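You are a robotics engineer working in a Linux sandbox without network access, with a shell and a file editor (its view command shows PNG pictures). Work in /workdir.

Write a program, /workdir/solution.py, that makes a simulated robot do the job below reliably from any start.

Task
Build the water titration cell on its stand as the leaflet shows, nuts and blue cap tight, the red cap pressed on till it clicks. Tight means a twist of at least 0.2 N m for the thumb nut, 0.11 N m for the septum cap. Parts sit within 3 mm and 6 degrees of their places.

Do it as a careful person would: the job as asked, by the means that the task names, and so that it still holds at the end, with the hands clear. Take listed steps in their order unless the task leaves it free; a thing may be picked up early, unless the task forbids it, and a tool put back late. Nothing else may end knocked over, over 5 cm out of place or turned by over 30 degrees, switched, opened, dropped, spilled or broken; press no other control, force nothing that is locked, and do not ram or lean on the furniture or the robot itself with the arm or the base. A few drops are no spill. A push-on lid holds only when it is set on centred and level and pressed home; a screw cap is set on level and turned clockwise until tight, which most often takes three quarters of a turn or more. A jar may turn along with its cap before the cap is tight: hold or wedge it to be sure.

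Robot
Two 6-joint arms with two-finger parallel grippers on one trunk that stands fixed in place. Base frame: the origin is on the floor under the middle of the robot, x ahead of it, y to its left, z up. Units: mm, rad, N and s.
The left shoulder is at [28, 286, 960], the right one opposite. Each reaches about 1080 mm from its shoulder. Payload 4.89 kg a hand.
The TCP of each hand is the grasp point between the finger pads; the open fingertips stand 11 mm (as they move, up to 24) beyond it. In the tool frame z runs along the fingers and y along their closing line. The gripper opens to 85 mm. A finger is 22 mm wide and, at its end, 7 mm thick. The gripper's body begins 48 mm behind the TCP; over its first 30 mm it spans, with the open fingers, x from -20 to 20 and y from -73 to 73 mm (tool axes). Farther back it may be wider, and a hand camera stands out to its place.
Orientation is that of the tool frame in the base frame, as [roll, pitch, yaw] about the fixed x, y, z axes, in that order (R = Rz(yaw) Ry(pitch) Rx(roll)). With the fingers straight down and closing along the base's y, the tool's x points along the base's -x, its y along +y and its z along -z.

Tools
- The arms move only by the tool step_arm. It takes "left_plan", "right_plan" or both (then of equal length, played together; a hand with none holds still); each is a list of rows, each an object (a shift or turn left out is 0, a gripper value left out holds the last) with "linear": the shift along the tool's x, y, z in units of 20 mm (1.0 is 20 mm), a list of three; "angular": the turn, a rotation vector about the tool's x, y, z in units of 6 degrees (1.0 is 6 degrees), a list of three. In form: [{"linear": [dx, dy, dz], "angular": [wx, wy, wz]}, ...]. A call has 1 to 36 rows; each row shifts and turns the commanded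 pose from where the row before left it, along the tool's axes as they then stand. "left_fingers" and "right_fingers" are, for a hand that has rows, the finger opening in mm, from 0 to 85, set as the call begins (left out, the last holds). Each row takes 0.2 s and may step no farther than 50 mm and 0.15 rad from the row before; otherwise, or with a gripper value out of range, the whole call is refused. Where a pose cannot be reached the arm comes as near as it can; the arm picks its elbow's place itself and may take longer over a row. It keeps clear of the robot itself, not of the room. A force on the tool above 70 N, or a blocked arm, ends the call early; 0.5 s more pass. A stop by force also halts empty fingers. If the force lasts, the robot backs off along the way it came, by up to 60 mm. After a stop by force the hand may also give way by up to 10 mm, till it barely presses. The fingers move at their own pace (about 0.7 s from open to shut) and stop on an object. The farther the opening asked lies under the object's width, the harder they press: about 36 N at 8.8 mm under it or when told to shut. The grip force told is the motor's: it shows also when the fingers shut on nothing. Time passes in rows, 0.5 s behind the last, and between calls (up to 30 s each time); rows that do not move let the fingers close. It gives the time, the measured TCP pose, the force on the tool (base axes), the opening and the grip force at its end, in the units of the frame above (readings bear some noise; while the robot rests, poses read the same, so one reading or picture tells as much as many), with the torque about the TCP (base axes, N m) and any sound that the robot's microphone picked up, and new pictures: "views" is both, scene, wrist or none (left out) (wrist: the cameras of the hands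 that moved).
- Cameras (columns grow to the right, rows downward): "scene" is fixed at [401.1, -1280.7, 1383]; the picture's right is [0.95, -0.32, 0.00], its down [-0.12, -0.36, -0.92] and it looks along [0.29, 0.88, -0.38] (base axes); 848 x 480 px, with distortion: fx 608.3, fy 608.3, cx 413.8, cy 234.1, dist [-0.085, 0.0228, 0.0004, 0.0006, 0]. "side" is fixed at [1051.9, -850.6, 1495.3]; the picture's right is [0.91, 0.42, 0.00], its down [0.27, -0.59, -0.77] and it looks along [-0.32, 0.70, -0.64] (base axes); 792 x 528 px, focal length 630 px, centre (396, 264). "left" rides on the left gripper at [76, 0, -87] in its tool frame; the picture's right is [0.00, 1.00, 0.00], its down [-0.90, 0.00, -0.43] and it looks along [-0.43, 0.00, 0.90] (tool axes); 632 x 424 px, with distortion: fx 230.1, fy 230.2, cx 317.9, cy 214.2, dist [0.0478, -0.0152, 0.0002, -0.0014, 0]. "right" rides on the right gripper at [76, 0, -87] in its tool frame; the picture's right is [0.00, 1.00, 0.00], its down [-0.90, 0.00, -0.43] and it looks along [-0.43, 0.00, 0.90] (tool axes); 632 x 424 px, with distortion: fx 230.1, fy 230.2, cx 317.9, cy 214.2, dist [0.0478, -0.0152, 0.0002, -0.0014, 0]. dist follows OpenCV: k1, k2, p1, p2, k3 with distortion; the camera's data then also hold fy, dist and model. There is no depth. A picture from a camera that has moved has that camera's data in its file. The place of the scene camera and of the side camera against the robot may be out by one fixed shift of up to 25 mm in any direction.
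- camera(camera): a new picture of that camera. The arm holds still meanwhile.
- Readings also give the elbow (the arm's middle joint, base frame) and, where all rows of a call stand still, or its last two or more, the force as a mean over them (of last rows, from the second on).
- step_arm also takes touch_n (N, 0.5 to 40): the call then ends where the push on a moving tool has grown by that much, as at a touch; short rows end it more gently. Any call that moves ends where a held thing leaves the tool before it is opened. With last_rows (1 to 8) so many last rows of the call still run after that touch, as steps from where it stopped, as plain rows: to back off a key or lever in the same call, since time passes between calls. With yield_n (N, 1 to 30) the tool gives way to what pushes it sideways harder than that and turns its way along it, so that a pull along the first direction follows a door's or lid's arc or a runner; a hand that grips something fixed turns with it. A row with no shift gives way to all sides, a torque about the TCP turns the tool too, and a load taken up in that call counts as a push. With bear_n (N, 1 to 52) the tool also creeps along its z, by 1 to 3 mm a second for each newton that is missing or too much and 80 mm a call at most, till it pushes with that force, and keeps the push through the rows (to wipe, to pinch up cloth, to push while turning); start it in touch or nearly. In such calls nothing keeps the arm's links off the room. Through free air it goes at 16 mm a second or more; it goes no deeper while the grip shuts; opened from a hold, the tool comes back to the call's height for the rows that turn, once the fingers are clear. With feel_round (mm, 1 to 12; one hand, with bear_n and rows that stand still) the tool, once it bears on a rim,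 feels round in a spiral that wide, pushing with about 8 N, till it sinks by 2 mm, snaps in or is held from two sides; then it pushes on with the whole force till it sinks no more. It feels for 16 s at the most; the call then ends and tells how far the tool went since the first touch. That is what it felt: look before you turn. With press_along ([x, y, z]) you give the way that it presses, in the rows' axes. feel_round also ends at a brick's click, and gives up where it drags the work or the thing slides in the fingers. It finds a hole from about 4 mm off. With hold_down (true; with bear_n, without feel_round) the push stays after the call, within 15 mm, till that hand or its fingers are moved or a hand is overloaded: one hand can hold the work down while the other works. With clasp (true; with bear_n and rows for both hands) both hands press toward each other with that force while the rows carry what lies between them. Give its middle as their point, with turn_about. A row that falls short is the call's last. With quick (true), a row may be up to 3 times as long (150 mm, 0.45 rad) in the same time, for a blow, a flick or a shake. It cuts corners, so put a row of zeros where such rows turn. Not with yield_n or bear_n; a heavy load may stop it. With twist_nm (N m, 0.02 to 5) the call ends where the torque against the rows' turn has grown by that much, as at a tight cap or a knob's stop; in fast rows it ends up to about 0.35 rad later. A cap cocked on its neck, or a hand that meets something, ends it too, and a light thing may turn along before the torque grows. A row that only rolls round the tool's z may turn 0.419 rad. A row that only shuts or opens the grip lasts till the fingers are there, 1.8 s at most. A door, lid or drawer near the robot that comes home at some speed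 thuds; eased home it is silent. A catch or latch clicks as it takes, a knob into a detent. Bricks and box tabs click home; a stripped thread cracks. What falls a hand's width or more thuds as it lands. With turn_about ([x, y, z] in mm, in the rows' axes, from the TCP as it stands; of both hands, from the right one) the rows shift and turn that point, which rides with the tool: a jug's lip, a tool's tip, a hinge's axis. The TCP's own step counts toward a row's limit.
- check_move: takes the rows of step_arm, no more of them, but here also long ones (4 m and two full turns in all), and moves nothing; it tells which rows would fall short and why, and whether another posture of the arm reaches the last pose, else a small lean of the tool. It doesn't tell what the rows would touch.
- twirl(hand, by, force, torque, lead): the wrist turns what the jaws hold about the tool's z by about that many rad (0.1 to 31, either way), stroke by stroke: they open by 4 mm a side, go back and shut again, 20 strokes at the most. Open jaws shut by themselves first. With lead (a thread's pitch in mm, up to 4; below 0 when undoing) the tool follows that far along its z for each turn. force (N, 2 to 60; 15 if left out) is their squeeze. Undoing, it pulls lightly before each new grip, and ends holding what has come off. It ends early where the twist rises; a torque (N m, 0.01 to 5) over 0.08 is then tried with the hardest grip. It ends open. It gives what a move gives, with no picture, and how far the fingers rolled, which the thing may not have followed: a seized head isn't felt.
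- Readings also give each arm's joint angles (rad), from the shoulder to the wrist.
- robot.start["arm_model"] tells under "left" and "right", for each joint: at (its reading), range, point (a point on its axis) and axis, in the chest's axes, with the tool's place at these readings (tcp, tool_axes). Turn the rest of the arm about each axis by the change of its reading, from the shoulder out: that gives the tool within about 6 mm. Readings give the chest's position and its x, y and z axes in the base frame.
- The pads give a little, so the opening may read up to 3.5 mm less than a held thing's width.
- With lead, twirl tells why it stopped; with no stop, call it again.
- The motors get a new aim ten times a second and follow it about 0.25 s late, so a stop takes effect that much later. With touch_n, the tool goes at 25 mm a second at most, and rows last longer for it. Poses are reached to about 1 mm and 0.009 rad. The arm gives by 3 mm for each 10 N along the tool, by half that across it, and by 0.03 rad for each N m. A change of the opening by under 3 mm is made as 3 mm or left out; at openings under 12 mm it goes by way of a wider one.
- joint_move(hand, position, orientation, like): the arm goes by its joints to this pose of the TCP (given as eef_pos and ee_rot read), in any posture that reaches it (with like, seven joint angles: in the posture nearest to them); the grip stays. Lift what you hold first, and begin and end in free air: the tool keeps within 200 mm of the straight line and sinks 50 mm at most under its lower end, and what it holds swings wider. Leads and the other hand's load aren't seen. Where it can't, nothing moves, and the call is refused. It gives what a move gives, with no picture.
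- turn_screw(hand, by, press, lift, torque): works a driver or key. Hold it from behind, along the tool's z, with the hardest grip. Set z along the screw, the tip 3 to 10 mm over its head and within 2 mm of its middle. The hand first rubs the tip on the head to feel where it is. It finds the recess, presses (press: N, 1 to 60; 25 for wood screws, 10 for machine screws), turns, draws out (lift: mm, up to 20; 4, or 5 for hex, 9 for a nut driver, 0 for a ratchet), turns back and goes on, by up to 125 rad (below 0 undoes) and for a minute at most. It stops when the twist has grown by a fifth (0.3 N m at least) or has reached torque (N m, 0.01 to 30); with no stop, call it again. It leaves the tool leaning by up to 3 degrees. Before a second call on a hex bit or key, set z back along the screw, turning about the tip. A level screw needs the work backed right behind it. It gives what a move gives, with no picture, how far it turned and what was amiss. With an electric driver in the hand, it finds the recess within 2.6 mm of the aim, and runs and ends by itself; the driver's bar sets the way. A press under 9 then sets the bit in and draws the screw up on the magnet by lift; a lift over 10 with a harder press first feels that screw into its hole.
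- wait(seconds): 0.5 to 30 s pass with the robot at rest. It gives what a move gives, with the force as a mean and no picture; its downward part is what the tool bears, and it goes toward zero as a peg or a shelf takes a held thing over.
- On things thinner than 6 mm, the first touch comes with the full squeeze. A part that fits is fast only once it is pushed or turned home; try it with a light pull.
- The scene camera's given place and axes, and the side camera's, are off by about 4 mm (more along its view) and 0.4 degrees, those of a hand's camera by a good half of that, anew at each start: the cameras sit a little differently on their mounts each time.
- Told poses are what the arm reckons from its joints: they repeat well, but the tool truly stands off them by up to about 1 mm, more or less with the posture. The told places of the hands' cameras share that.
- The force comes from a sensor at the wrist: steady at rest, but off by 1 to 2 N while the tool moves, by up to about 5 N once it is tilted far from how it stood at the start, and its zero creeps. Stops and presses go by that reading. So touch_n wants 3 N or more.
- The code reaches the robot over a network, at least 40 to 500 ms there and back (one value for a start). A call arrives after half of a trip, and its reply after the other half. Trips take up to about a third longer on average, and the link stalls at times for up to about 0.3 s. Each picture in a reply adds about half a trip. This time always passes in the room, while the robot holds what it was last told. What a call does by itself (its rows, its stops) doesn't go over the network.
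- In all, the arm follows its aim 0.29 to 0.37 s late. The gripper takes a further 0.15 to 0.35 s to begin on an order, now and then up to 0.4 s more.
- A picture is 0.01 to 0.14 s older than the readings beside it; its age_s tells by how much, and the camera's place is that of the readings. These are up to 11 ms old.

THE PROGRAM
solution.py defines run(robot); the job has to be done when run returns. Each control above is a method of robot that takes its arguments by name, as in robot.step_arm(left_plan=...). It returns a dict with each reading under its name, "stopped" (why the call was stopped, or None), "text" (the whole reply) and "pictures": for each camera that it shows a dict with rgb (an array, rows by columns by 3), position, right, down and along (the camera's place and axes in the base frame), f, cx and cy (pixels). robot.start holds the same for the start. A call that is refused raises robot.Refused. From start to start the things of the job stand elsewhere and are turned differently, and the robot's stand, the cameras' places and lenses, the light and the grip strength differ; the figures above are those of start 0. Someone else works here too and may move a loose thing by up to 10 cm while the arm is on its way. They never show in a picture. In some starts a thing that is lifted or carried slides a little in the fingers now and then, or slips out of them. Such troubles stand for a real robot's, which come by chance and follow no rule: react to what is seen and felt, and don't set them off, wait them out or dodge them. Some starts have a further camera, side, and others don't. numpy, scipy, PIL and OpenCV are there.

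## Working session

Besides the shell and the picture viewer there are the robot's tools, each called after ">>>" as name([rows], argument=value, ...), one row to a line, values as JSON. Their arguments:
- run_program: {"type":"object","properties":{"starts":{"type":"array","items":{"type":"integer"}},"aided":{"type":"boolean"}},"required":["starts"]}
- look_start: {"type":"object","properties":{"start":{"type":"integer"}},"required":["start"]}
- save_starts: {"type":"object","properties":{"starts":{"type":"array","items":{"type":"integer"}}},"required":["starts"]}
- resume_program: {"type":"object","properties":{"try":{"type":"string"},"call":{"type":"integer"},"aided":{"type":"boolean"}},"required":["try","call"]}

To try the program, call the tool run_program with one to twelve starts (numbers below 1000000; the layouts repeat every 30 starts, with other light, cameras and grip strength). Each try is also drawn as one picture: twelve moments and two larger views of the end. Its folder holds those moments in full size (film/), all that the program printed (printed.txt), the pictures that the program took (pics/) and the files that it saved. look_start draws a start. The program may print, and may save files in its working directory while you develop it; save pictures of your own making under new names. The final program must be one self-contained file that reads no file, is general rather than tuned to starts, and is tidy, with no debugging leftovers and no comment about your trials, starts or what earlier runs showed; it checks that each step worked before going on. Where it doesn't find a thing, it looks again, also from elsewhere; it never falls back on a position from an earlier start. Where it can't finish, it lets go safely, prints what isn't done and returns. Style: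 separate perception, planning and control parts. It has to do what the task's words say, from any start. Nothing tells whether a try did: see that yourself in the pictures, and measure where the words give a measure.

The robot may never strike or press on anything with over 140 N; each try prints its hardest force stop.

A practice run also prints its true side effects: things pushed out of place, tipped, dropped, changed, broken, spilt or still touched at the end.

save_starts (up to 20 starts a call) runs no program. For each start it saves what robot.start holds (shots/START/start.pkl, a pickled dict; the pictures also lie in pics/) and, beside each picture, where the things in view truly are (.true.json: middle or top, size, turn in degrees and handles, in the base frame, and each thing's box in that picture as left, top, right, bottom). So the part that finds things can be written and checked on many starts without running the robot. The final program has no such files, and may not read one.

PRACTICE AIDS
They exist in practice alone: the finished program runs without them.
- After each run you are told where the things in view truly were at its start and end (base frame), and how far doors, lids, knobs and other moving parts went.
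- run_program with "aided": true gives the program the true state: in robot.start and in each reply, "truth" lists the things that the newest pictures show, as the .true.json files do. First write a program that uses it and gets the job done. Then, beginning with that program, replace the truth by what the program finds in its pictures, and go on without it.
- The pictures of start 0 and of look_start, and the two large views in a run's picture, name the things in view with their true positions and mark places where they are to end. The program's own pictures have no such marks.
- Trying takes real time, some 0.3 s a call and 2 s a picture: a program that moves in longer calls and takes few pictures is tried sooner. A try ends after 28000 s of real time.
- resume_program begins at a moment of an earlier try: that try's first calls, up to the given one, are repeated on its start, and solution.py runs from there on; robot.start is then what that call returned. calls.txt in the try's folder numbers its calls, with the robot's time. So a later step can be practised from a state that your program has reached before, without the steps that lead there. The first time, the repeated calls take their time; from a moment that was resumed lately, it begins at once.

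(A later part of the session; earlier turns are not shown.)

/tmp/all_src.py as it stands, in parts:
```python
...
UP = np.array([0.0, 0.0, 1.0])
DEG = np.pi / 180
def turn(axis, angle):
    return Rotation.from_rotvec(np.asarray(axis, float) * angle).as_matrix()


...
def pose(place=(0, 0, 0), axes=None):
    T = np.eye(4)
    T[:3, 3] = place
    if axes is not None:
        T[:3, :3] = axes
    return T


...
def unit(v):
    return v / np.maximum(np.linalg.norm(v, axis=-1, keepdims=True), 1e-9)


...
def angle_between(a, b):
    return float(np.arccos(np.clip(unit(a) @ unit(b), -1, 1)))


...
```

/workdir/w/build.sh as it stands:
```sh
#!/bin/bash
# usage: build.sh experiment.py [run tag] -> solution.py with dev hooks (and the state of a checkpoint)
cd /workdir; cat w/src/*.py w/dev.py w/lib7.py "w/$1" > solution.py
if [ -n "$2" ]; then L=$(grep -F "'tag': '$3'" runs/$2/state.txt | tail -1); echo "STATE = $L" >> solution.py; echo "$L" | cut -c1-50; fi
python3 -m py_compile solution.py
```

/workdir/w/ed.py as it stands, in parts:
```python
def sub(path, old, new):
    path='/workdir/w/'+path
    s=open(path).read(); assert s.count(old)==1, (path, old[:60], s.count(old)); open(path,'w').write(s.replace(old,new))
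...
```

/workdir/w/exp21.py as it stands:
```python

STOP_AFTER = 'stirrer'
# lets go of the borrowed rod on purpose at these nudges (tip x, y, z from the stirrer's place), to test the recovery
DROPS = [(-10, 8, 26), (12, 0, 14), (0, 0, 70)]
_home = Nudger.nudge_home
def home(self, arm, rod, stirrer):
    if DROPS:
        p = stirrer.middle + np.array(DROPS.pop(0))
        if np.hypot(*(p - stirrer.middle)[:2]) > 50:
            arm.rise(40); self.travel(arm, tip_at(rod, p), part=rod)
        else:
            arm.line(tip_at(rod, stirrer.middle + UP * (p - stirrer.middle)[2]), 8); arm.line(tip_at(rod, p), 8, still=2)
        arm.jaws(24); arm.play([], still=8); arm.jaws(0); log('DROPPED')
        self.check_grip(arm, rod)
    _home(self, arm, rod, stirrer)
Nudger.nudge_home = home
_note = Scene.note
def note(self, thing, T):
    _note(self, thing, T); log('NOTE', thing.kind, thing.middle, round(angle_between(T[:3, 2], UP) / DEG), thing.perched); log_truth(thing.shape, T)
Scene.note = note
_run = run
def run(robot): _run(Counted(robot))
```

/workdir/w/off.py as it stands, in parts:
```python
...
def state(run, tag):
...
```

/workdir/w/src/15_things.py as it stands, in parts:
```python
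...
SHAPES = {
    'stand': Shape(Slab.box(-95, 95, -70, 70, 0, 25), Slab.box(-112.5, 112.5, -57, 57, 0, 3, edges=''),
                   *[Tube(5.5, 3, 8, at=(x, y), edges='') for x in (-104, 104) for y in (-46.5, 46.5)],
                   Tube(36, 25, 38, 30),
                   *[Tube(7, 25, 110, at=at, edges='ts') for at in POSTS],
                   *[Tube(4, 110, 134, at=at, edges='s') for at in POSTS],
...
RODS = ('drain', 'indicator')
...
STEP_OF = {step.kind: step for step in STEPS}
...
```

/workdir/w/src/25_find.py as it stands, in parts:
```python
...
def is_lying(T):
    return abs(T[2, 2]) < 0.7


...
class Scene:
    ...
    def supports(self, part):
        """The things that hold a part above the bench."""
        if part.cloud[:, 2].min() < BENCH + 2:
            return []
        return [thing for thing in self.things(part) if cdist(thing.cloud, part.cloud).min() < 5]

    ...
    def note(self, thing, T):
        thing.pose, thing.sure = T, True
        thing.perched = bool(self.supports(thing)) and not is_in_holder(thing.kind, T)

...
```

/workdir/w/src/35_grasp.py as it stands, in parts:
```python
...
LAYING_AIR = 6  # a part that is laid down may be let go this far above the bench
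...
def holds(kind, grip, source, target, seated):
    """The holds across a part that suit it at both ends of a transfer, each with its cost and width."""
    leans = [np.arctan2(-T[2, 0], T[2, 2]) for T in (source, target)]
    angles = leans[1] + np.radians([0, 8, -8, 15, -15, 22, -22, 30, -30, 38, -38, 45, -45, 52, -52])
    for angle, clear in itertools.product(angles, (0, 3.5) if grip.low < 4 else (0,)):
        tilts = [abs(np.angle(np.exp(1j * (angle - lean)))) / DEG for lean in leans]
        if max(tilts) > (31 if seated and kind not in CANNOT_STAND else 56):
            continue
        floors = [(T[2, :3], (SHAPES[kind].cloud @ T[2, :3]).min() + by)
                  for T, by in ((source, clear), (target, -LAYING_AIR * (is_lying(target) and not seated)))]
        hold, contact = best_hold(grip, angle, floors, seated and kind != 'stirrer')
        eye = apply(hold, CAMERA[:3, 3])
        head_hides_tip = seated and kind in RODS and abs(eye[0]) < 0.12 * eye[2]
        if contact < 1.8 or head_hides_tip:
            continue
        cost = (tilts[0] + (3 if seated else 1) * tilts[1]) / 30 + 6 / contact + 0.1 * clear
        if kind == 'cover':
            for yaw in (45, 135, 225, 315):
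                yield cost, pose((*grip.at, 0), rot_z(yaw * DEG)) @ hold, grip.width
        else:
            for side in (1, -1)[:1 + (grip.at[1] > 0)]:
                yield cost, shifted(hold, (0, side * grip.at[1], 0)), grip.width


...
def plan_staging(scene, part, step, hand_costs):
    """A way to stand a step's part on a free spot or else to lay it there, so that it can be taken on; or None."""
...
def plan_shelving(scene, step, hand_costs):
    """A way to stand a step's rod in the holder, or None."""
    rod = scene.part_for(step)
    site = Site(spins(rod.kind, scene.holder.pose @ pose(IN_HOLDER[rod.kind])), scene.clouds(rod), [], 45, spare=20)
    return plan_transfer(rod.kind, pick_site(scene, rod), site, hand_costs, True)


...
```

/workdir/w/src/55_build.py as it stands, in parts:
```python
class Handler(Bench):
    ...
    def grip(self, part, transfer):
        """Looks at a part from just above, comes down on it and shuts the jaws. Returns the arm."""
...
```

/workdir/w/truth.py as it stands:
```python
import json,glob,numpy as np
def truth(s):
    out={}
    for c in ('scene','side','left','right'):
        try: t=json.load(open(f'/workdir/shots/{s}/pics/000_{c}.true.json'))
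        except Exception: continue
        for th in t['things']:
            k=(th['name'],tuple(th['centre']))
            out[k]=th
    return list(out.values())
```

View /workdir/runs/046_start646/film.png

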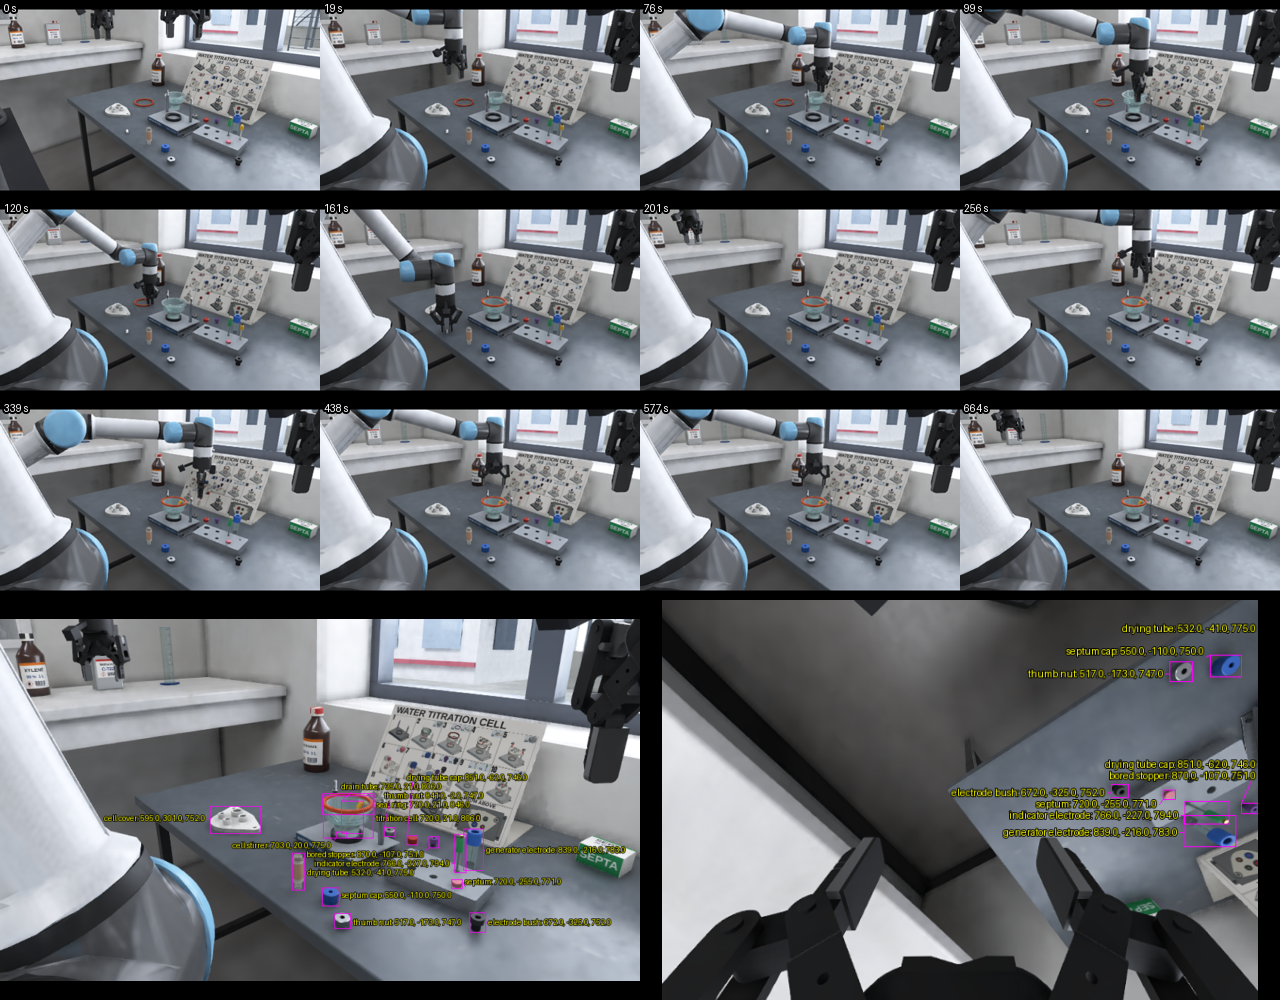

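```bash
cd /workdir/w && cat src/25_find.py
```

```text
# Where a thing is searched by an outline rather than by its colour: the outline's level and the grid's cell.
OUTLINES = {'stand': (38, 2.5), 'holder': (30, 3), 'cover': (10, 3), 'cell': (77, 2), 'seal ring': (8, 2),
            'nut': (15, 1.5)}
USUAL_TILT = {'stopper': 180, 'bush': 180, 'drying tube': 90, 'stirrer': 90}  # at most, for a part that has not fallen
IN_HOLDER = {'septum': (46, -24, 24), 'drain': (69, 24, 4), 'indicator': (23, 24, 4)}
LYING_TILTS = {'stopper': (74, 90), 'bush': (76, 90), 'septum': (60, 90),
               'generator': (87,), 'drain': (87,), 'indicator': (87,)}
LYING = (5, 5, 0.1, 0.05, 0.05, 0.25)
PERCHED = (5, 5, 4, 0.25, 0.25, 0.25)
LEANING = (5, 5, 0, 0.04, 0.04, 0)


def is_round(kind):
    return kind not in ('stand', 'leaflet', 'holder', 'cover')


def is_lying(T):
    return abs(T[2, 2]) < 0.7


def is_in_holder(kind, T):
    return kind in IN_HOLDER and T[2, 2] > 0.98 and abs(T[2, 3] - BENCH - IN_HOLDER[kind][2]) < 2


def resting_doubt(thing):
    """The doubt about the pose of a thing at rest."""
    if thing.perched:
        return PERCHED
    if is_lying(thing.pose):
        return LYING
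    return LEANING if thing.kind in RODS else ON_BENCH if is_round(thing.kind) else FLAT


def on_bench(shape, axes):
    """The pose in which a shape with these axes touches the bench, with its middle above the origin."""
    return pose(-axes @ shape.middle * (1, 1, 0) + UP * (BENCH - (shape.cloud @ axes[2]).min()), axes)


def postures(kind):
    """The ways in which a part may rest: for each, its poses at the origin and the doubt about them."""
    shape = SHAPES[kind]
    if kind in IN_HOLDER:
        yield [pose(UP * (BENCH + IN_HOLDER[kind][2]))], LEANING if kind in RODS else ON_BENCH
    if kind not in CANNOT_STAND:
        yield [on_bench(shape, np.eye(3))], ON_BENCH
        yield [on_bench(shape, rot_x(np.pi))], ON_BENCH
    yaws = np.arange(0, 360, 20 if shape.height < 50 else 8) * DEG
    for tilt in LYING_TILTS.get(kind, (90,)):
        yield [on_bench(shape, rot_z(yaw) @ rot_y(tilt * DEG)) for yaw in yaws], LYING


def reversed_pose(shape, T):
    """The pose of a part that rests in the same place, the other way round."""
    if is_lying(T):
        return turned(T, rot_z(np.pi), apply(T, shape.paint.mean(0)))
    return turned(T, rot_x(np.pi), apply(T, shape.middle))


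def settled(shape, poses, views, doubt, others):
    """The best fit near these poses."""
    shifts = level_shifts(10.5 if is_lying(poses[0]) and shape.height > 50 else 4.5, 1.5)
    _, T = best_of(shape, poses, views, shifts, others)
    return refine(shape, T, views, doubt, reaches=(3, 2, 1.5), others=others)


def chart_for(area, cell, others, perched):
    """A chart of an area, and where on it a thing may be: on the free bench, or else perched on a wide thing."""
    chart = Chart(*area, cell)
    wide = [perched and 20 < shape.radius < 200 for shape, _ in others]
    possible = chart.vacant(itertools.compress(others, np.logical_not(wide)))
    if perched:
        chart.drape(itertools.compress(others, wide))
        possible &= chart.points[..., 2] > BENCH + 1
    return chart, possible


def guesses_by_outline(kind, views, area, others, perched):
    """Likely places of a thing in an area of the bench: for each, some poses to try and the doubt about them."""
    level, cell = OUTLINES[kind]
    chart, possible = chart_for(area, cell, others, perched)
    yaws = [0.0] if is_round(kind) or kind == 'stand' else np.arange(0, 360, 4) * DEG
    score, yaw = chart.outlines(views, *SHAPES[kind].outline(level), yaws)
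    for k in chart.peaks(score * possible, 10 if kind == 'nut' else 4, 0.1):
        turns = {'stand': np.arange(-175, 0, 4) * DEG, 'holder': (yaw[k], yaw[k] + np.pi)}.get(kind, [yaw[k]])
        yield [pose(chart.points[k], rot_z(a)) for a in turns], ON_BENCH if is_round(kind) else FLAT
        if kind == 'nut':
            yield [pose(chart.points[k] + UP * level, rot_x(np.pi))], ON_BENCH


def guesses_by_colour(kind, views, area, others, perched):
    shape = SHAPES[kind]
    chart, possible = chart_for(area, 2.5, others, perched)
    for poses, doubt in postures(kind):
        spots = [apply(T, shape.paint.mean(0)) for T in poses]
        level = spots[0][2] - BENCH
        in_holder = level > 30 and kind in IN_HOLDER and not perched
        colour = 'edgy' if shape.colour == 'metal' else shape.colour
        score = chart.blobs(views, colour, level, shape.radius) * (1 if in_holder else possible)
        for k in chart.peaks(score, 5 if shape.colour in HUES else 14, 0.05):
            yield [shifted(T, chart.points[k] - (spot[0], spot[1], BENCH)) for T, spot in zip(poses, spots)], doubt


def guesses_in_holder(kind, views, area, others, perched):
    for shape, T in others:
        if shape is SHAPES['holder'] and not perched:
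            yield [T @ pose(IN_HOLDER[kind])], LEANING if kind in RODS else ON_BENCH


def guesses_in_cell(kind, views, area, others, perched):
    """A rod that fell into the cell stands on its floor, with its head against the wall."""
    length = SHAPES[kind].height
    tips = [tip + UP * 4.5 for tip in shifts_within(22, 11)]
    for cell in [T for shape, T in others if shape is SHAPES['cell'] and perched]:
        for heads in np.split(38.5 * circle(36), 12):
            leans = [(tip, (head - tip) * (1, 1, 0)) for head in heads for tip in tips]
            yield [cell @ pose(tip, turn(unit(np.cross(UP, lean)), np.arcsin(np.linalg.norm(lean) / length)))
                   for tip, lean in leans], PERCHED


def overlaps(shape, T, others):
    """Whether a small part at T would stick in another small one that is loose."""
    middle = apply(T, shape.middle)[None]
    return any(cdist(middle, apply(P, other.cloud)).min() < 0.7 * min(shape.radius, shape.height / 2)
               for other, P in others if shape.small and other.small and P[2, 3] < BENCH + 50)


def nearest_views(views, point, count=3):
    """The closest of the views that show a point."""
    showing = [view for view in views if view.shows(view.project(point + circle(6) * 12)).sum() > 3]
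    return sorted(showing, key=lambda view: np.linalg.norm(view.eye - point))[:count]


def search(kind, views, area, others=(), fallen=False):
    """The poses of what looks like this thing in an area of the bench, the likeliest first, with their likeness.

    A part that may have fallen is also looked for on top of the others.
    """
    shape, guesses, found = SHAPES[kind], [], []
    for perched in (False, True) if fallen else (False,):
        for guess in ([guesses_by_outline] * (kind in OUTLINES) + [guesses_by_colour] * shape.small
                      + [guesses_in_holder] * (kind in IN_HOLDER) + [guesses_in_cell] * (kind == 'drain')):
            guesses += [(poses, PERCHED if perched else doubt)
                        for poses, doubt in guess(kind, views, area, others, perched)]
    for poses, doubt in guesses:
        near = nearest_views(views, apply(poses[0], shape.middle), 4)
        if near:
            T = settled(shape, poses, near, doubt, others)
            match = likeness(shape, T, near, others)
            if is_lying(T) and match > 0.15:
                rival = settled(shape, [reversed_pose(shape, T)], near, doubt, others)
                if clearer(shape, T, rival, near, others) > 0:
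                    T, match = rival, likeness(shape, rival, near, others)
            if fallen and match > 0.2 and shape.colour in ('metal', 'white'):
                match -= 0.4 * max(shows_through(shape, T, near, others), 0)
            unusual = not fallen and angle_between(T[:3, 2], UP) / DEG > USUAL_TILT.get(kind, 0) + 30
            if not overlaps(shape, T, others):
                found.append((match - 0.12 * unusual - 0.04 * (doubt is PERCHED), T))
    return sorted(found, key=lambda item: -item[0])


def find_closely(thing, expected, view, others):
    """The pose of a thing in one close picture, and whether it rests in another way than expected."""
    shape, doubt = thing.shape, resting_doubt(thing)
    seen = refine(shape, expected, [view], doubt, others=others)
    reversible = shape.small and thing.kind not in CANNOT_STAND and not is_in_holder(thing.kind, seen)
    rivals = [[reversed_pose(shape, seen)]] * reversible
    if is_lying(seen):
        centre = apply(seen, shape.paint.mean(0))
        rivals.append([turned(seen, rot_z(a * DEG), centre) for a in range(30, 331, 15) if abs(a - 180) > 20])
    for poses in rivals:
        rival = settled(shape, poses, [view], doubt, others)
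        off = [np.linalg.norm(apply(T, shape.middle) - apply(expected, shape.middle)) for T in (seen, rival)]
        needed = 0.045 if is_lying(seen) else 0.025 + 0.012 * np.clip(off[1] - off[0], 0, 7)
        log('   rival', round(clearer(shape, seen, rival, [view], others), 2), np.round(off, 1))
        if clearer(shape, seen, rival, [view], others) > needed:
            return rival, True
    return seen, False


def find_leaflet(views, stand):
    """The leaflet leans behind the stand."""
    shape, axes = SHAPES['leaflet'], stand[:3, :3]
    poses = [stand @ pose((0, 220, 0), rot_z(yaw * DEG) @ rot_x(64 * DEG)) for yaw in range(-14, 15, 2)]
    views = nearest_views(views, apply(stand, (0, 200, 0)), 4)
    T = best_of(shape, poses, views, np.outer(np.arange(-60, 61, 2), axes[:, 1]))[1]
    T = best_of(shape, [T], views, np.outer(np.arange(-160, 161, 2), T[:3, 0]))[1]
    return refine(shape, T, views, FLAT)


def calibrate_by_pads(view):
    """Corrects a hand camera's mount by where the finger pads appear. Returns the pads as an item to fit."""
    pads, (view, frame) = pad_shape(view.opening), view.with_fingers()
    shifts = np.array(list(itertools.product(np.arange(-9, 9.1, 0.75), repeat=3)))[::2]
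    shift = best_of(pads, [frame], [view], shifts)[1][:3, 3] - frame[:3, 3]
    view.camera.mount = view.camera.mount @ pose(-shift @ view.frame[:3, :3])
    item = (pads, frame, [view], np.zeros(6))
    fit([item], (3, 2, 1.5), camera=view.camera)
    return item


def find_in_hand(shape, T, view):
    """The pose of a held, upright part that is expected at T. It may have slid or swung.

    One picture hardly tells how far off a part is, so a slide has to show across the line of sight, and clearly.
    """
    view, frame = view.with_fingers()
    fingers = [(pad_shape(view.opening, 13), frame)]
    axes = np.column_stack([unit(np.cross(view.tool[:3, 1], UP)), view.tool[:3, 1], UP])
    pivot = apply(view.tool, (0, 0, finger_tip(view.opening) - 6))
    wide, lean = shape.radius > 30, 0.03 * (shape.extent > 30)
    swings = [turned(T, turn(axes[:, 1], a * DEG), pivot) for a in range(-15, 16, 3)]
    swings += [turned(T, rot_z(a * DEG), pivot) for a in range(-16, 17, 2) if wide]
    slides = np.array([axes @ (x, 0, z) for x in range(-8, 9) for z in range(-10, 3)])
    sight = unit(apply(T, shape.middle) - view.eye)
    slides = slides[np.abs(slides @ sight) < 1.5 + 1.4 * np.linalg.norm(np.cross(slides, sight), axis=1)]
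    doubt = (1, 0.5, 1 * wide, lean, lean, lean)
    tries = [refine(shape, start, [view], doubt, others=fingers, axes=axes, reaches=(4, 2.5, 1.5, 1.5))
             for start in (T, best_of(shape, swings, [view], slides, fingers)[1])]
    scores = [likeness(shape, P, [view], fingers) for P in tries]
    log('   in hand', [((apply(P, shape.middle) - apply(T, shape.middle)) @ axes).round(1) for P in tries], [(untwist(P @ inverse(T))[3:] @ axes / DEG).round(1) for P in tries], np.round(scores, 2))
    log_truth(shape, T, axes)
    return tries[int(scores[1] > scores[0] + (0.06 if wide else 0.26))]


def find_tip_and_bore(shape, T, place, step, view):
    """The pose of a held rod, which may have swung between the pads, and its place.

    They are told by its round tip and by the bore, which are lighter and darker than the face round the bore.
    A tip that does not show against that face is taken to have swung away from the camera.
    """
    radius, mouth, across = shape.pieces[0].outer, apply(place, UP * step.entry), view.tool[:3, 1]
    T = shifted(T, across * (across @ (view.tool - T)[:3, 3]))
    tip, pivot = apply(T, UP * radius), apply(view.tool, (0, 0, finger_tip(view.opening) - 6))
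    across = across * np.sign(np.cross(UP, across) @ (view.eye - tip))
    toward, light = np.cross(UP, across), view.rgb.min(2)
    face = np.median(view.read(light, view.project(mouth + 7 * circle(16))))

    def on_face(points):
        sight = points - view.eye
        landing = view.eye + sight * (mouth[2] - view.eye[2]) / sight[..., 2:]
        return np.linalg.norm(landing - mouth, axis=-1) < SHAPES[step.host].radius - 1.8

    def strongest_rim(image, centre, reach, outward, radius, behind=()):
        grid = itertools.product(*(np.arange(-r, r, 0.15) for r in reach))
        shifts = np.array([x * toward + y * across for x, y in grid])
        rim = [(np.cos(a) * outward + np.sin(a) * across, 0) for a in np.linspace(-1.4, 1.4, 11)]
        normals, back = map(np.array, zip(*rim, *itertools.product((across, -across), behind)))
        inner, outer = (centre + shifts[:, None] + r * normals - np.outer(back, outward)
                        for r in (radius - 0.9, radius + 0.9))
        drop = view.read(image, view.project(inner)) - view.read(image, view.project(outer))
        contrast = (drop * on_face(inner)).mean(1)
        log('   rim', (shifts[contrast.argmax()] @ np.column_stack([toward, across])).round(1), round(contrast.max()), round(face))
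        return shifts[contrast.argmax()], contrast.max() > 14

    bore, seen = strongest_rim(-np.minimum(light, face), mouth, (2.5, 2.5), toward, radius + 0.5)
    place, mouth = shifted(place, bore * seen), mouth + bore * seen
    outward = np.cross(across, unit(tip - view.eye))
    off, seen = strongest_rim(np.clip(light, face, face + 90), tip, (12, 4.5), outward, radius, (2, 4))
    off = off if seen else -5 * toward
    T = turned(T, turn(across, off @ toward / np.linalg.norm(tip - pivot)), pivot)
    return shifted(T, off @ across * across), place


def find_place(scene, step, view):
    """A step's place, measured first by the stand or the cover and then by what the part goes on."""
    base = scene['cover'] if scene['cover'].fitted else scene.stand
    marks = [(base.shape, base.pose, FLAT, scene.others(base))]
    if step.host == 'stud':
        stud = scene.stand.pose @ pose((*step.place[:2, 3], 110))
        marks.append((SHAPES['stud'], stud, ON_BENCH, scene.others(scene.stand)))
    elif step.host not in (base.kind, 'cell'):
        host = scene[step.host]
        marks.append((host.shape, host.pose, ON_BENCH, scene.others(host)))
    correction = np.eye(4)
    for (shape, T, doubt, others), reaches in zip(marks, ((5, 3, 2, 1.5), (3, 2, 1.5))):
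        found = refine(shape, correction @ T, [view], doubt, others=others, reaches=reaches)
        match = edge_match(shape, found, [view], others=others)
        if shape is SHAPES['cover']:
            rival = settled(shape, [T], [view], doubt, others)
            found = rival if edge_match(shape, rival, [view], others=others) > match + 0.05 else found
        if match > 0.25:
            correction = found @ inverse(T)
        log('   mark', ((correction @ scene.stand.pose @ step.place)[:2, 3] - (scene.stand.pose @ step.place)[:2, 3]), round(heading(found @ inverse(T)) / DEG, 2), round(match, 2))
    return correction @ scene.place_of(step)


def find_stirrer(place, view, others):
    """The pose of the stirrer anywhere on the cell's floor. It is redder than the glass, unless it glares.

    Its turn is told best by the edges of its flanks.
    """
    shape, (red, green, _) = SHAPES['stirrer'], view.rgb.transpose(2, 0, 1)
    floor = np.median(view.read(green, view.project(apply(place, shape.middle) + shifts_within(20, 2))))
    redness = np.float32(np.log((red + 8) / (green + 8)) + 0.07 * ramp(green - max(225, floor + 15), 0, 25))
    rim, tangents = Slab(rounded_outline(*itertools.product((-9.7, 9.7), (-2.1, 2.1), [2.5])), 0, 0).rim(0.8)

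    def stands_out(_, T, views, shifts, others):
        level = pose(apply(T, shape.middle), rot_z(np.arctan2(T[1, 2], T[0, 2])))
        inner, outer = (view.read(redness, view.project(apply(level, rim + by * np.cross(UP, tangents)) + shifts[:, None]))
                        for by in (1.3, -1.3))
        return np.clip(inner - outer, -0.08, 0.08).mean(1)

    def turns(T, limit, step):
        return [turned(T, rot_z(a * DEG), apply(T, shape.middle)) for a in np.arange(-limit, limit + 0.1, step)]

    T = place
    for limit, step, reach, grid in ((90, 10, 19.5, 1.5), (10, 2, 2.5, 0.5), (3, 0.5, 0.6, 0.15)):
        _, T = best_of(shape, turns(T, limit, step), [view], shifts_within(reach, grid), measure=stands_out)
    across = np.outer(np.arange(-0.6, 0.61, 0.1), np.cross(UP, T[:3, 2]))
    return best_of(SHAPES['stirrer flanks'], turns(T, 4, 0.5), [view], across, others, edge_contrast)[1]


def find_at(scene, part, place, view):
    """The pose of a part that was let go at a place, and its likeness. The seal ring may ride on the cell's lip."""
    shape, others = part.shape, scene.others(part)
    if part.kind == 'stirrer':
        tries = [find_stirrer(place, view, others)]
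    else:
        lifts, doubt = ((0, 2, 4), FREE) if part.kind == 'seal ring' else ((0,), resting_doubt(part))
        tries = [best_of(shape, [shifted(place, UP * z)], [view], shifts_within(4.5, 1.5), others)[1] for z in lifts]
        tries = [refine(shape, T, [view], doubt, others=others, reaches=(3, 2, 1.5, 1.5)) for T in tries]
    return max(((T, likeness(shape, T, [view], others)) for T in tries), key=lambda found: found[1])


def find_hole(scene, rod, view):
    """How far a rod's hole in the holder lies from where its tip was thought to stand."""
    holder = scene.holder
    T = refine(holder.shape, holder.pose, [view], FLAT, others=scene.others(holder))
    return np.clip(apply(T, IN_HOLDER[rod.kind]) - rod.taken.source[:3, 3], -4, 4) * (1, 1, 0)


class Thing:
    def __init__(self, kind, T=None):
        self.kind, self.shape, self.pose = kind, SHAPES[kind], T
        self.sure, self.fitted, self.perched = False, False, False
        self.in_hand, self.taken = None, None  # while it is held: its pose in the tool frame, and the transfer

    @property
    def middle(self):
        return apply(self.pose, self.shape.middle)

    @property
    def cloud(self):
        return apply(self.pose, self.shape.cloud)


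class Scene:
    """Where everything is thought to be. The parts are listed in the order in which they are told apart."""

    WORK_AREA = ((-570, -243), (570, 270))
    BACK_ROW = Slab.box(-650, 650, 295, 420, 0, 260).surface(20)

    def __init__(self):
        self.stand, self.leaflet, self.holder = Thing('stand'), Thing('leaflet'), Thing('holder')
        self.parts = [Thing(kind) for kind in (
            'cover', 'cell', 'seal ring', 'generator', 'blue cap', 'red cap', 'indicator', 'drain', 'septum',
            'stopper', 'drying tube', 'nut', 'nut', 'bush', 'stirrer')]

    def __getitem__(self, kind):
        return next(part for part in self.parts if part.kind == kind)

    def part_for(self, step):
        return next(part for part in self.parts if part.kind == step.kind and not part.fitted)

    def fitted_count(self):
        return sum(part.fitted for part in self.parts)

    def place_of(self, step):
        return self.stand.pose @ step.place

    def supports(self, part):
        """The things that hold a part above the bench."""
        if part.cloud[:, 2].min() < BENCH + 2:
            return []
        return [thing for thing in self.things(part) if cdist(thing.cloud, part.cloud).min() < 5]

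    def before(self, step):
        """The scene as it will be when this step is due."""
        scene = copy.copy(self)
        scene.parts = [copy.copy(part) for part in self.parts]
        for earlier in itertools.takewhile(lambda other: other is not step, STEPS[self.fitted_count():]):
            part = scene.part_for(earlier)
            part.pose, part.fitted = self.place_of(earlier), True
        return scene

    def things(self, *but):
        return [thing for thing in (self.stand, self.leaflet, self.holder, *self.parts)
                if thing.pose is not None and thing not in but]

    def others(self, *but):
        return [(thing.shape, thing.pose) for thing in self.things(*but)]

    def clouds(self, *but):
        return [thing.cloud for thing in self.things(*but)] + [apply(self.stand.pose, self.BACK_ROW)]

    def candidates(self, thing, views, area=None, fallen=False):
        """What looks like a thing in the views: likeness and pose, the best first."""
        found = search(thing.kind, views, area or (self.stand.pose, *self.WORK_AREA), self.others(thing), fallen)
        log('   locate', thing.kind, [(round(float(m), 2), apply(T, thing.shape.middle).round(), T[2, 2].round(1)) for m, T in found[:2]])
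        return found

    def locate(self, thing, views, area=None, least=0.3):
        """Searches the views for a thing, and notes its pose if it is there."""
        found = self.candidates(thing, views, area)
        if found and found[0][0] > least:
            self.note(thing, found[0][1])
            return True
        return False

    def note(self, thing, T):
        thing.pose, thing.sure = T, True
        thing.perched = bool(self.supports(thing)) and not is_in_holder(thing.kind, T)

    def review(self, views):
        """Searches anew for the loose things that these views do not show where they were."""
        for thing in self.things(self.stand, self.leaflet):
            near = nearest_views(views, thing.middle)
            if len(near) > 1 and not thing.fitted and likeness(thing.shape, thing.pose, near, self.others(thing)) < 0.1:
                thing.sure = self.locate(thing, views, around(thing.middle, 140), 0.4)


def around(point, reach):
    """A square area of the bench."""
    return pose(point), (-reach, -reach), (reach, reach)
```

```bash
cd /workdir/w && cat dev.py lib7.py off.py | head -220; cat ed.py
```

```text
import pickle, time, base64, zlib
np.set_printoptions(precision=2, suppress=True, linewidth=200, legacy='1.25' if np.__version__ >= '2' else False)
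LOG = open('log.txt', 'w')
SHOT = [0]
CALLS = [0]
STATE = None
T0 = time.process_time()
def log(*a): print(*a, file=LOG, flush=True)
class Counted:
    def __init__(self, robot):
        self._r = robot; self.start = robot.start; self.Refused = robot.Refused
        if STATE is not None:
            self.start = dict(robot.start); self.start['pictures'] = {h: robot.camera(camera=h)['pictures'][h] for h in HANDS}
    def __getattr__(self, name):
        def call(**kw):
            r = getattr(self._r, name)(**kw); CALLS[0] += 1
            if 'truth' in r: Counted.truth = r['truth']
            return r
        return call
def trace(arm, options):
    r = arm.reply; extra = [l for l in r['text'].split('\n') if l and not l.startswith(('left', 'right', 'chest', 'time_s', 'stopped', 'pictures'))]
    opt = {k.split('_')[-1] if 'fingers' in k else k: np.round(v, 2).tolist() for k, v in options.items()}
    log(f"   #{CALLS[0]} {r['time_s']:.0f}s {arm.hand[0]}", arm.pose[:3, 3].round(1), 'off', (arm.pose[:3, 3] - arm.aim[:3, 3]).round(1), 'F', arm.force.round(1), 'T', arm.torque, 'w', arm.opening, r[arm.hand + '_grip_force'], opt or '', (r['stopped'] or '').split(';')[0].replace('the force on the tool changed by as much as was asked', 'touch')[:160], extra or '')
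def keep(arm, picture):
    SHOT[0] += 1
    p = dict(picture); p['png'] = cv2.imencode('.png', p.pop('rgb'))[1]
    with open('views.pkl', 'ab') as f: pickle.dump(dict(n=SHOT[0], hand=arm.hand, picture=p, tool=arm.pose, opening=arm.opening, mount=arm.camera.mount.copy(), neutral=arm.camera.neutral, time=arm.reply['time_s'], things=[(t.kind, t.pose, t.fitted, t.in_hand) for t in JOB[0].scene.things()]), f)
    log('   shot', SHOT[0])
JOB = [None]
def checkpoint(job, tag):
    sc = job.scene
    st = dict(tag=tag, call=CALLS[0], things=[{k: v for k, v in t.__dict__.items() if k != 'shape'} for t in (sc.stand, sc.leaflet, sc.holder, *sc.parts)], busy=job.busy,
              arms={h: (a.aim, a.camera.mount, a.camera.neutral, a.pads is not None) for h, a in job.arms.items()})
    def plain(x):
        if isinstance(x, np.ndarray): return {'nd': x.tolist()}
        if isinstance(x, dict): return {k: plain(v) for k, v in x.items()}
        if isinstance(x, (list, tuple)): return [plain(v) for v in x]
        return x.item() if isinstance(x, np.generic) else x
    with open('state.txt', 'a') as f: f.write(repr(plain(st)) + '\n')
    log('== checkpoint', tag, 'call', CALLS[0], f'cpu {time.process_time() - T0:.0f}')
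def restore(job):
    JOB[0] = job
    if STATE is None: return False
    def rich(x):
        if isinstance(x, dict): return np.array(x['nd']) if 'nd' in x else {k: rich(v) for k, v in x.items()}
        return [rich(v) for v in x] if isinstance(x, list) else x
    st = rich(STATE); sc = job.scene; CALLS[0] = st['call']; job.busy = st['busy']
    for t, d in zip((sc.stand, sc.leaflet, sc.holder, *sc.parts), st['things']): t.__dict__.update(d)
    for h, (aim, mount, neutral, pads) in st['arms'].items():
        a = job.arms[h]; a.aim, a.camera.mount, a.camera.neutral = aim, mount, neutral
        if pads: a.pads = (pad_shape(85), np.eye(4), [], np.zeros(6))
    return True

TRUE_NAMES = {'cell': 'titration cell', 'stirrer': 'cell stirrer', 'seal ring': 'seal ring', 'cover': 'cell cover', 'septum': 'septum', 'bush': 'electrode bush', 'stopper': 'bored stopper', 'indicator': 'indicator electrode', 'drain': 'drain tube', 'generator': 'generator electrode', 'drying tube': 'drying tube', 'nut': 'thumb nut', 'blue cap': 'septum cap', 'red cap': 'drying tube cap'}
def log_truth(shape, T, axes=np.eye(3)):
    kind = next(k for k, s in SHAPES.items() if s is shape); m = apply(T, shape.middle)
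    ts = [t for t in getattr(Counted, 'truth', []) if t.get('name') == TRUE_NAMES[kind]]
    if ts:
        t = min(ts, key=lambda t: np.linalg.norm(np.array(t['centre']) - m))
        log('   TRUE', kind, ((np.array(t['centre']) - m) @ axes).round(1), 'tilt', t.get('tilt'))
def resume(job):
    for step in STEPS * (not job.scene['cell'].fitted):
        job.persist(job.prepare, step)
    if job.scene.fitted_count() == 3:
        with contextlib.suppress(Trouble): job.persist(job.centre_stirrer)
        if STOP_AFTER == 'stirrer': return
    for step in STEPS[job.scene.fitted_count():]:
        job.persist(job.fit, step)
        if step.kind == 'stirrer' and not job.stirrer_centred:
            with contextlib.suppress(Trouble): job.persist(job.centre_stirrer)
        if step.kind == STOP_AFTER: return
STOP_AFTER = None
def truth_of(name):
    return next((t for t in getattr(Counted, 'truth', []) if t['name'] == name), None)
def log_bar(job, T, place, tip, view):
    a, b, s = stirrer_offsets(T, place); sh = SHAPES['stirrer']; t = truth_of('cell stirrer'); rod = job.scene['drain']; d = truth_of('drain tube'); cell = truth_of('titration cell')
    c = apply(T, sh.middle); g = apply(place, sh.middle); R = view.tool[:3, :3]
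    extra = ()
    if t:
        tc = np.array(t['centre'], float); grid = g[:2]; c[2] = tc[2]
        extra = ('| true', (tc[:2] - grid).round(1), round((t['yaw'] - np.arctan2(place[1, 2], place[0, 2]) / DEG + 90) % 180 - 90, 1), 'err', ((c - tc) @ R)[:2].round(1), round((np.arctan2(T[1, 2], T[0, 2]) / DEG - t['yaw'] + 90) % 180 - 90, 1), 'cell', cell and (np.array(cell['centre'][:2]) - grid).round(1), 'rod', d and ((np.array(d['centre']) - rod.middle) @ R).round(1))
        with open('bar.txt', 'a') as f: print(SHOT[0], *t['centre'], t['yaw'], file=f)
    log('BAR', f'a {a:.1f} b {b:.1f} skew {s / DEG:.1f} m {likeness(sh, T, [view], job.scene.others(job.scene["stirrer"])):.2f}', 'gap', None if tip is None else (gap_to_stirrer(T, tip) @ R)[:2].round(1), *extra)

"""offline helper: loads the real source + saved views"""
import glob, pickle, os, sys, time
sys.path.insert(0, '/workdir/w')
src = ''.join(open(f).read() for f in sorted(glob.glob('/workdir/w/src/*.py')))
open('/tmp/all_src.py', 'w').write(src)
def log(*a): print(*a)
def trace(*a): pass
def keep(*a): pass
def log_truth(*a): pass
def log_bar(*a): pass
exec(compile(src, '/tmp/all_src.py', 'exec'))
np.set_printoptions(precision=2, suppress=True, linewidth=200)
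from truth import truth
def shots(run):
    out = []
    with open(f'/workdir/runs/{run}/views.pkl', 'rb') as f:
        while True:
            try: d = pickle.load(f)
            except EOFError: break
            d['picture']['rgb'] = cv2.imdecode(d['picture'].pop('png'), 1); out.append(d)
    return out
def view_of(d, cam=None):
    if cam is None: cam = Camera(); cam.mount = d['mount'].copy(); cam.neutral = d.get('neutral')
    v = HandView(d['picture'], cam, d['tool'], d['opening'])
    v.hand, v.raw = d['hand'], d['picture']['rgb']
    return v
SURVEYS = {int(p.split('start')[-1]): os.path.basename(p) for p in sorted(glob.glob('/workdir/runs/01[23]_start*'))}
def draw(view, items, scale=2, crop=None, colour=(0, 255, 0), others=()):
    im = cv2.resize(view.raw, None, fx=scale, fy=scale, interpolation=cv2.INTER_CUBIC)
    for shape, T in items:
        p, _ = view.edges(shape, T, others)
        if len(p):
            for u in view.project(p):
                cv2.circle(im, tuple(np.round(((u + 0.5) * scale - 0.5)).astype(int)), 0 if scale < 4 else 1, colour, -1)
    if crop is not None:
        c = (view.project(crop[0]) + 0.5) * scale; r = crop[1] * scale
        im = cv2.getRectSubPix(im, (2 * r, 2 * r), (float(round(c[0])) - 0.5, float(round(c[1])) - 0.5))
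    return im
def sheet(ims, cols, path):
    ims = list(ims); ims += [ims[0] * 0] * (-len(ims) % cols)
    cv2.imwrite(path, np.vstack([np.hstack(ims[i:i + cols]) for i in range(0, len(ims), cols)])[..., ::-1])
NAMES = {'titration cell': 'cell', 'cell stirrer': 'stirrer', 'seal ring': 'seal ring', 'cell cover': 'cover', 'septum': 'septum', 'electrode bush': 'bush', 'bored stopper': 'stopper',
         'indicator electrode': 'indicator', 'drain tube': 'drain', 'generator electrode': 'generator', 'drying tube': 'drying tube', 'thumb nut': 'nut', 'septum cap': 'blue cap',
         'drying tube cap': 'red cap', 'electrode holder': 'holder'}
def true_poses(s):
    out = []
    for t in truth(s % 30):
        k = NAMES.get(t['name'])
        if not k: continue
        sh = SHAPES[k]; R = rot_z(t['yaw'] * DEG)
        if k == 'stirrer': R = R @ rot_y(np.pi / 2)
        elif t['tilt'] > 170: R = R @ rot_y(np.pi)
        elif t['tilt'] > 60: R = R @ rot_y(t['tilt'] * DEG)
        c = np.array(t['centre'], float)
        if t['tilt'] < 10 and k != 'stirrer': c[2] = (744 if k in ('drain', 'indicator') else 764 if k == 'septum' else 740) + sh.height / 2
        if k == 'stirrer': c[2] = 744.5
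        out.append((k, pose(c - R @ sh.middle, R), t['tilt']))
    return out
ROUGH = pickle.load(open('/workdir/w/stand_rough.pkl', 'rb'))
def state(run, tag):
    L=[l for l in open(f'/workdir/runs/{run}/state.txt') if f"'tag': '{tag}'" in l][-1]
    def rich(x):
        if isinstance(x, dict): return np.array(x['nd']) if 'nd' in x else {k: rich(v) for k, v in x.items()}
        return [rich(v) for v in x] if isinstance(x, list) else x
    st=rich(eval(L)); sc=Scene()
    for t,d in zip((sc.stand, sc.leaflet, sc.holder, *sc.parts), st['things']): t.__dict__.update(d)
    return sc
def sub(path, old, new):
    path='/workdir/w/'+path
    s=open(path).read(); assert s.count(old)==1, (path, old[:60], s.count(old)); open(path,'w').write(s.replace(old,new))
def span(path, a, b, new):
    path='/workdir/w/'+path
    s=open(path).read(); assert s.count(a)==1, (path,a,s.count(a)); i=s.index(a); j=s.index(b,i) if b else len(s)
    open(path,'w').write(s[:i]+new+s[j:])
```

```bash
cd /workdir/w && python3 - <<'E'
from ed import *
sub('src/25_find.py', '''def is_in_holder(kind, T):''', '''def is_slanted(T):
    return abs(T[2, 2]) < 0.97


def is_in_holder(kind, T):''')
sub('src/35_grasp.py', '''    if is_lying(T):
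        y = unit(np.cross(UP, T[:3, 2]))''', '''    if is_slanted(T):
        y = unit(np.cross(UP, T[:3, 2]))''')
sub('src/35_grasp.py', '''    for angle, clear in itertools.product(angles, (0, 3.5) if grip.low < 4 else (0,)):''',
'''    cloud, inward = SHAPES[kind].cloud, unit(source[:3, 2] * (-1, -1, 0)) @ source[:3, :3]
    against_wall = kind in RODS and is_slanted(source) and not is_lying(source)
    for angle, clear in itertools.product(angles, (0, 3.5) if grip.low < 4 or against_wall else (0,)):''')
sub('src/35_grasp.py', '''        floors = [(T[2, :3], (SHAPES[kind].cloud @ T[2, :3]).min() + by)
                  for T, by in ((source, clear), (target, -LAYING_AIR * (is_lying(target) and not seated)))]
''', '''        gaps = [(source[2, :3], clear), (target[2, :3], -LAYING_AIR * (is_lying(target) and not seated))]
        floors = [(normal, (cloud @ normal).min() + gap) for normal, gap in gaps + [(inward, 3 + clear)] * against_wall]
''')
E
cat > t66.py <<'E'
from off import *
for run in ['045_start646','045_start644','045_start650','045_start655']:
    sc = state(run, 'done2'); rod = sc['drain']; cell = sc['cell'].pose
    for back in (11, 0, 18):
        row = []
        for a in range(0, 360, 30):
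            d = np.array([np.cos(a*DEG), np.sin(a*DEG), 0]); tip = -back*d + UP*5; lean = (38.5+back)*d
            T = pose(cell[:3,3] + tip, turn(unit(np.cross(UP, lean)), np.arcsin(np.linalg.norm(lean)/88)))
            sc.note(rod, T); t0=time.time()
            tr = plan_shelving(sc, STEP_OF['drain'], {'left':0,'right':0})
            if tr: row.append(f"{tr.hand[0]}{tr.cost:.0f}/{angle_between(-(tr.source@tr.hold)[:3,2],UP)/DEG:.0f}")
            else:
                tr = plan_staging(sc, rod, STEP_OF['drain'], {'left':0,'right':0})
                row.append(f"S{tr.hand[0]}{tr.cost:.0f}" if tr else '--')
        print(run, back, round(angle_between(T[:3,2],UP)/DEG), [t.kind for t in sc.supports(rod)], row)
E
python3 t66.py
```

```text
045_start646 11 34 ['stand', 'cell', 'stirrer'] ['r7/12', 'r7/12', 'r7/12', 'r7/12', 'r7/12', 'r8/12', 'r8/12', 'l8/4', 'r8/12', 'r7/12', 'r7/12', 'r7/12']
045_start646 0 26 ['stand', 'cell', 'stirrer'] ['r6/4', 'r6/4', 'r6/4', 'r6/4', 'r6/4', 'r6/4', 'r6/4', 'l7/4', 'r6/4', 'r6/4', 'r6/4', 'r6/4']
045_start646 18 40 ['stand', 'cell', 'stirrer'] ['r8/2', 'r7/2', 'r8/2', 'r8/2', 'r8/2', 'r8/2', 'r8/2', 'l8/2', 'l8/2', 'l8/2', 'l8/2', 'l8/2']
045_start644 11 34 ['stand', 'cell', 'stirrer'] ['r7/4', 'r8/4', 'r8/4', 'r8/4', 'r8/4', 'r8/4', 'r8/4', 'Sl6', 'r8/4', 'r8/4', 'r8/4', 'r8/4']
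045_start644 0 26 ['stand', 'cell', 'stirrer'] ['r7/4', 'r7/4', 'r7/4', 'r6/11', 'r6/11', 'r6/11', 'r7/11', 'Sl6', 'r7/11', 'r6/11', 'r6/11', 'r6/11']
045_start644 18 40 ['stand', 'cell', 'stirrer'] ['r8/2', 'r8/2', 'r8/2', 'r9/2', 'r9/2', 'r9/2', 'r9/2', 'Sl5', 'r9/2', 'r9/2', 'r9/2', 'r8/2']
045_start650 11 34 ['stand', 'cell', 'stirrer'] ['r8/4', 'r8/4', 'r8/4', 'r9/4', 'r8/4', 'r8/4', 'r8/4', 'l9/4', 'r8/4', 'r8/4', 'r8/4', 'r8/4']
045_start650 0 26 ['stand', 'cell', 'stirrer'] ['r7/4', 'r6/4', 'r7/4', 'r7/4', 'r6/11', 'r6/11', 'r7/11', 'l9/12', 'r7/11', 'r6/11', 'r6/11', 'r7/4']
045_start650 18 40 ['stand', 'cell', 'stirrer'] ['l9/2', 'l9/2', 'l9/2', 'l9/2', 'r9/2', 'r9/2', 'r9/2', 'l9/2', 'l9/2', 'r9/2', 'r9/2', 'r8/2']
045_start655 11 34 ['stand', 'cell', 'stirrer'] ['r8/4', 'r8/4', 'r8/4', 'r8/4', 'r9/4', '--', 'r9/4', 'r8/4', 'r8/4', 'r8/4', 'r8/4', 'r8/4']
045_start655 0 26 ['stand', 'cell', 'stirrer'] ['r6/18', 'r6/18', 'r6/18', 'r7/18', 'r7/18', '--', 'r7/18', 'r7/18', 'r7/18', 'r6/18', 'r6/18', 'r6/18']
045_start655 18 40 ['stand', 'cell', 'stirrer'] ['r9/2', 'r9/2', 'r9/2', 'r9/2', 'r9/2', '--', 'r9/2', 'r9/2', 'r9/2', 'r9/2', 'r9/2', 'r9/2']
```

```bash
cd /workdir/w && ./build.sh exp21.py 045_start646 done2
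```

```text
{'tag': 'done2', 'call': 81, 'things': [{'kind': '
```

>>> resume_program(try="045_start646", call=81, aided=true)

```text
start 646: the program crashed; ended at 194 s after 2 calls; force stops 0; side effects: none; picture: runs/047_start646/film.png
truly, at the start (base frame, mm): titration cell middle [845.0, 133.0, 780.0], turned -167.0 degrees; cell stirrer middle [518.0, 86.0, 745.0], turned -121.0 degrees; seal ring middle [774.0, 302.0, 744.0], turned 172.0 degrees; cell cover middle [595.0, 301.0, 752.0], turned -101.0 degrees; septum middle [720.0, -255.0, 771.0], turned -84.0 degrees; electrode bush middle [672.0, -325.0, 752.0], turned -127.0 degrees; bored stopper middle [870.0, -107.0, 751.0], turned 142.0 degrees; indicator electrode middle [766.0, -227.0, 794.0], turned -84.0 degrees; drain tube middle [769.0, -274.0, 788.0], turned -84.0 degrees; generator electrode middle [839.0, -216.0, 783.0], turned -56.0 degrees; drying tube middle [532.0, -41.0, 775.0], turned -56.0 degrees; thumb nut middle [841.0, -2.0, 747.0], turned -9.0 degrees; thumb nut middle [517.0, -173.0, 747.0], turned 89.0 degrees; septum cap middle [550.0, -110.0, 750.0], turned 102.0 degrees; drying tube cap middle [851.0, -62.0, 746.0], turned 116.0 degrees; electrode holder middle [739.0, -207.0, 755.0], turned -84.0 degrees
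truly, at the end (base frame, mm): titration cell middle [720.0, 21.0, 806.0], turned 176.0 degrees; cell stirrer middle [704.0, 21.0, 775.0], turned 90.0 degrees; seal ring middle [720.0, 21.0, 846.0], turned 142.0 degrees; cell cover middle [595.0, 301.0, 752.0], turned -101.0 degrees; septum middle [720.0, -255.0, 771.0], turned -84.0 degrees; electrode bush middle [672.0, -325.0, 752.0], turned -127.0 degrees; bored stopper middle [870.0, -107.0, 751.0], turned 142.0 degrees; indicator electrode middle [766.0, -227.0, 794.0], turned -84.0 degrees; drain tube middle [769.0, -274.0, 788.0], turned -84.0 degrees; generator electrode middle [839.0, -216.0, 783.0], turned -56.0 degrees; drying tube middle [532.0, -41.0, 775.0], turned -56.0 degrees; thumb nut middle [841.0, -2.0, 747.0], turned -9.0 degrees; thumb nut middle [517.0, -173.0, 747.0], turned 89.0 degrees; septum cap middle [550.0, -110.0, 750.0], turned 102.0 degrees; drying tube cap middle [851.0, -62.0, 746.0], turned 116.0 degrees; electrode holder middle [739.0, -207.0, 755.0], turned -84.0 degrees
Traceback (most recent call last):
  File "solution.py", line 2626, in run
    def run(robot): _run(Counted(robot))
                    ~~~~^^^^^^^^^^^^^^^^
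  File "solution.py", line 2513, in run
    action()
    ~~~~~~^^
  File "solution.py", line 2495, in build
    if restore(self): return resume(self)  # dev
                             ~~~~~~^^^^^^
  File "solution.py", line 2585, in resume
    with contextlib.suppress(Trouble): job.persist(job.centre_stirrer)
                                       ~~~~~~~~~~~^^^^^^^^^^^^^^^^^^^^
  File "solution.py", line 2219, in persist
    return action(*arguments)
  File "solution.py", line 2305, in centre_stirrer
    arm = self.borrow(rod)
  File "solution.py", line 2254, in borrow
    transfer = plan_borrowing(self.scene, step, self.hand_costs())
  File "solution.py", line 1711, in plan_borrowing
    return plan_transfer(rod.kind, pick_site(scene, rod), site, hand_costs, True)
  File "solution.py", line 1565, in plan_transfer
    for cost, hold, width in all_holds(kind, a.poses[0], b.poses[0], seated)
                             ~~~~~~~~~^^^^^^^^^^^^^^^^^^^^^^^^^^^^^^^^^^^^^^
  File "solution.py", line 1512, in all_holds
    yield from holds(kind, GRIPS[kind], source, target, seated)
  File "solution.py", line 1481, in holds
    floors = [(normal, (cloud @ normal).min() + gap) for normal, gap in gaps + [(inward, 3 + clear)] * against_wall]
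                                                                               ~~~~~~~~~~~~~~~~~~~~~~^~~~~~~~~~~~~~
TypeError: can't multiply sequence by non-int of type 'numpy.bool'
```

```bash
cd /workdir && grep -E "DROPPED|NOTE|TRUE|PLAN|STAGE|TROUBLE|TAP|BAR|locate|seen|HOLE" runs/047_start646/log.txt | cut -c1-170
```

```text
(no output)
```

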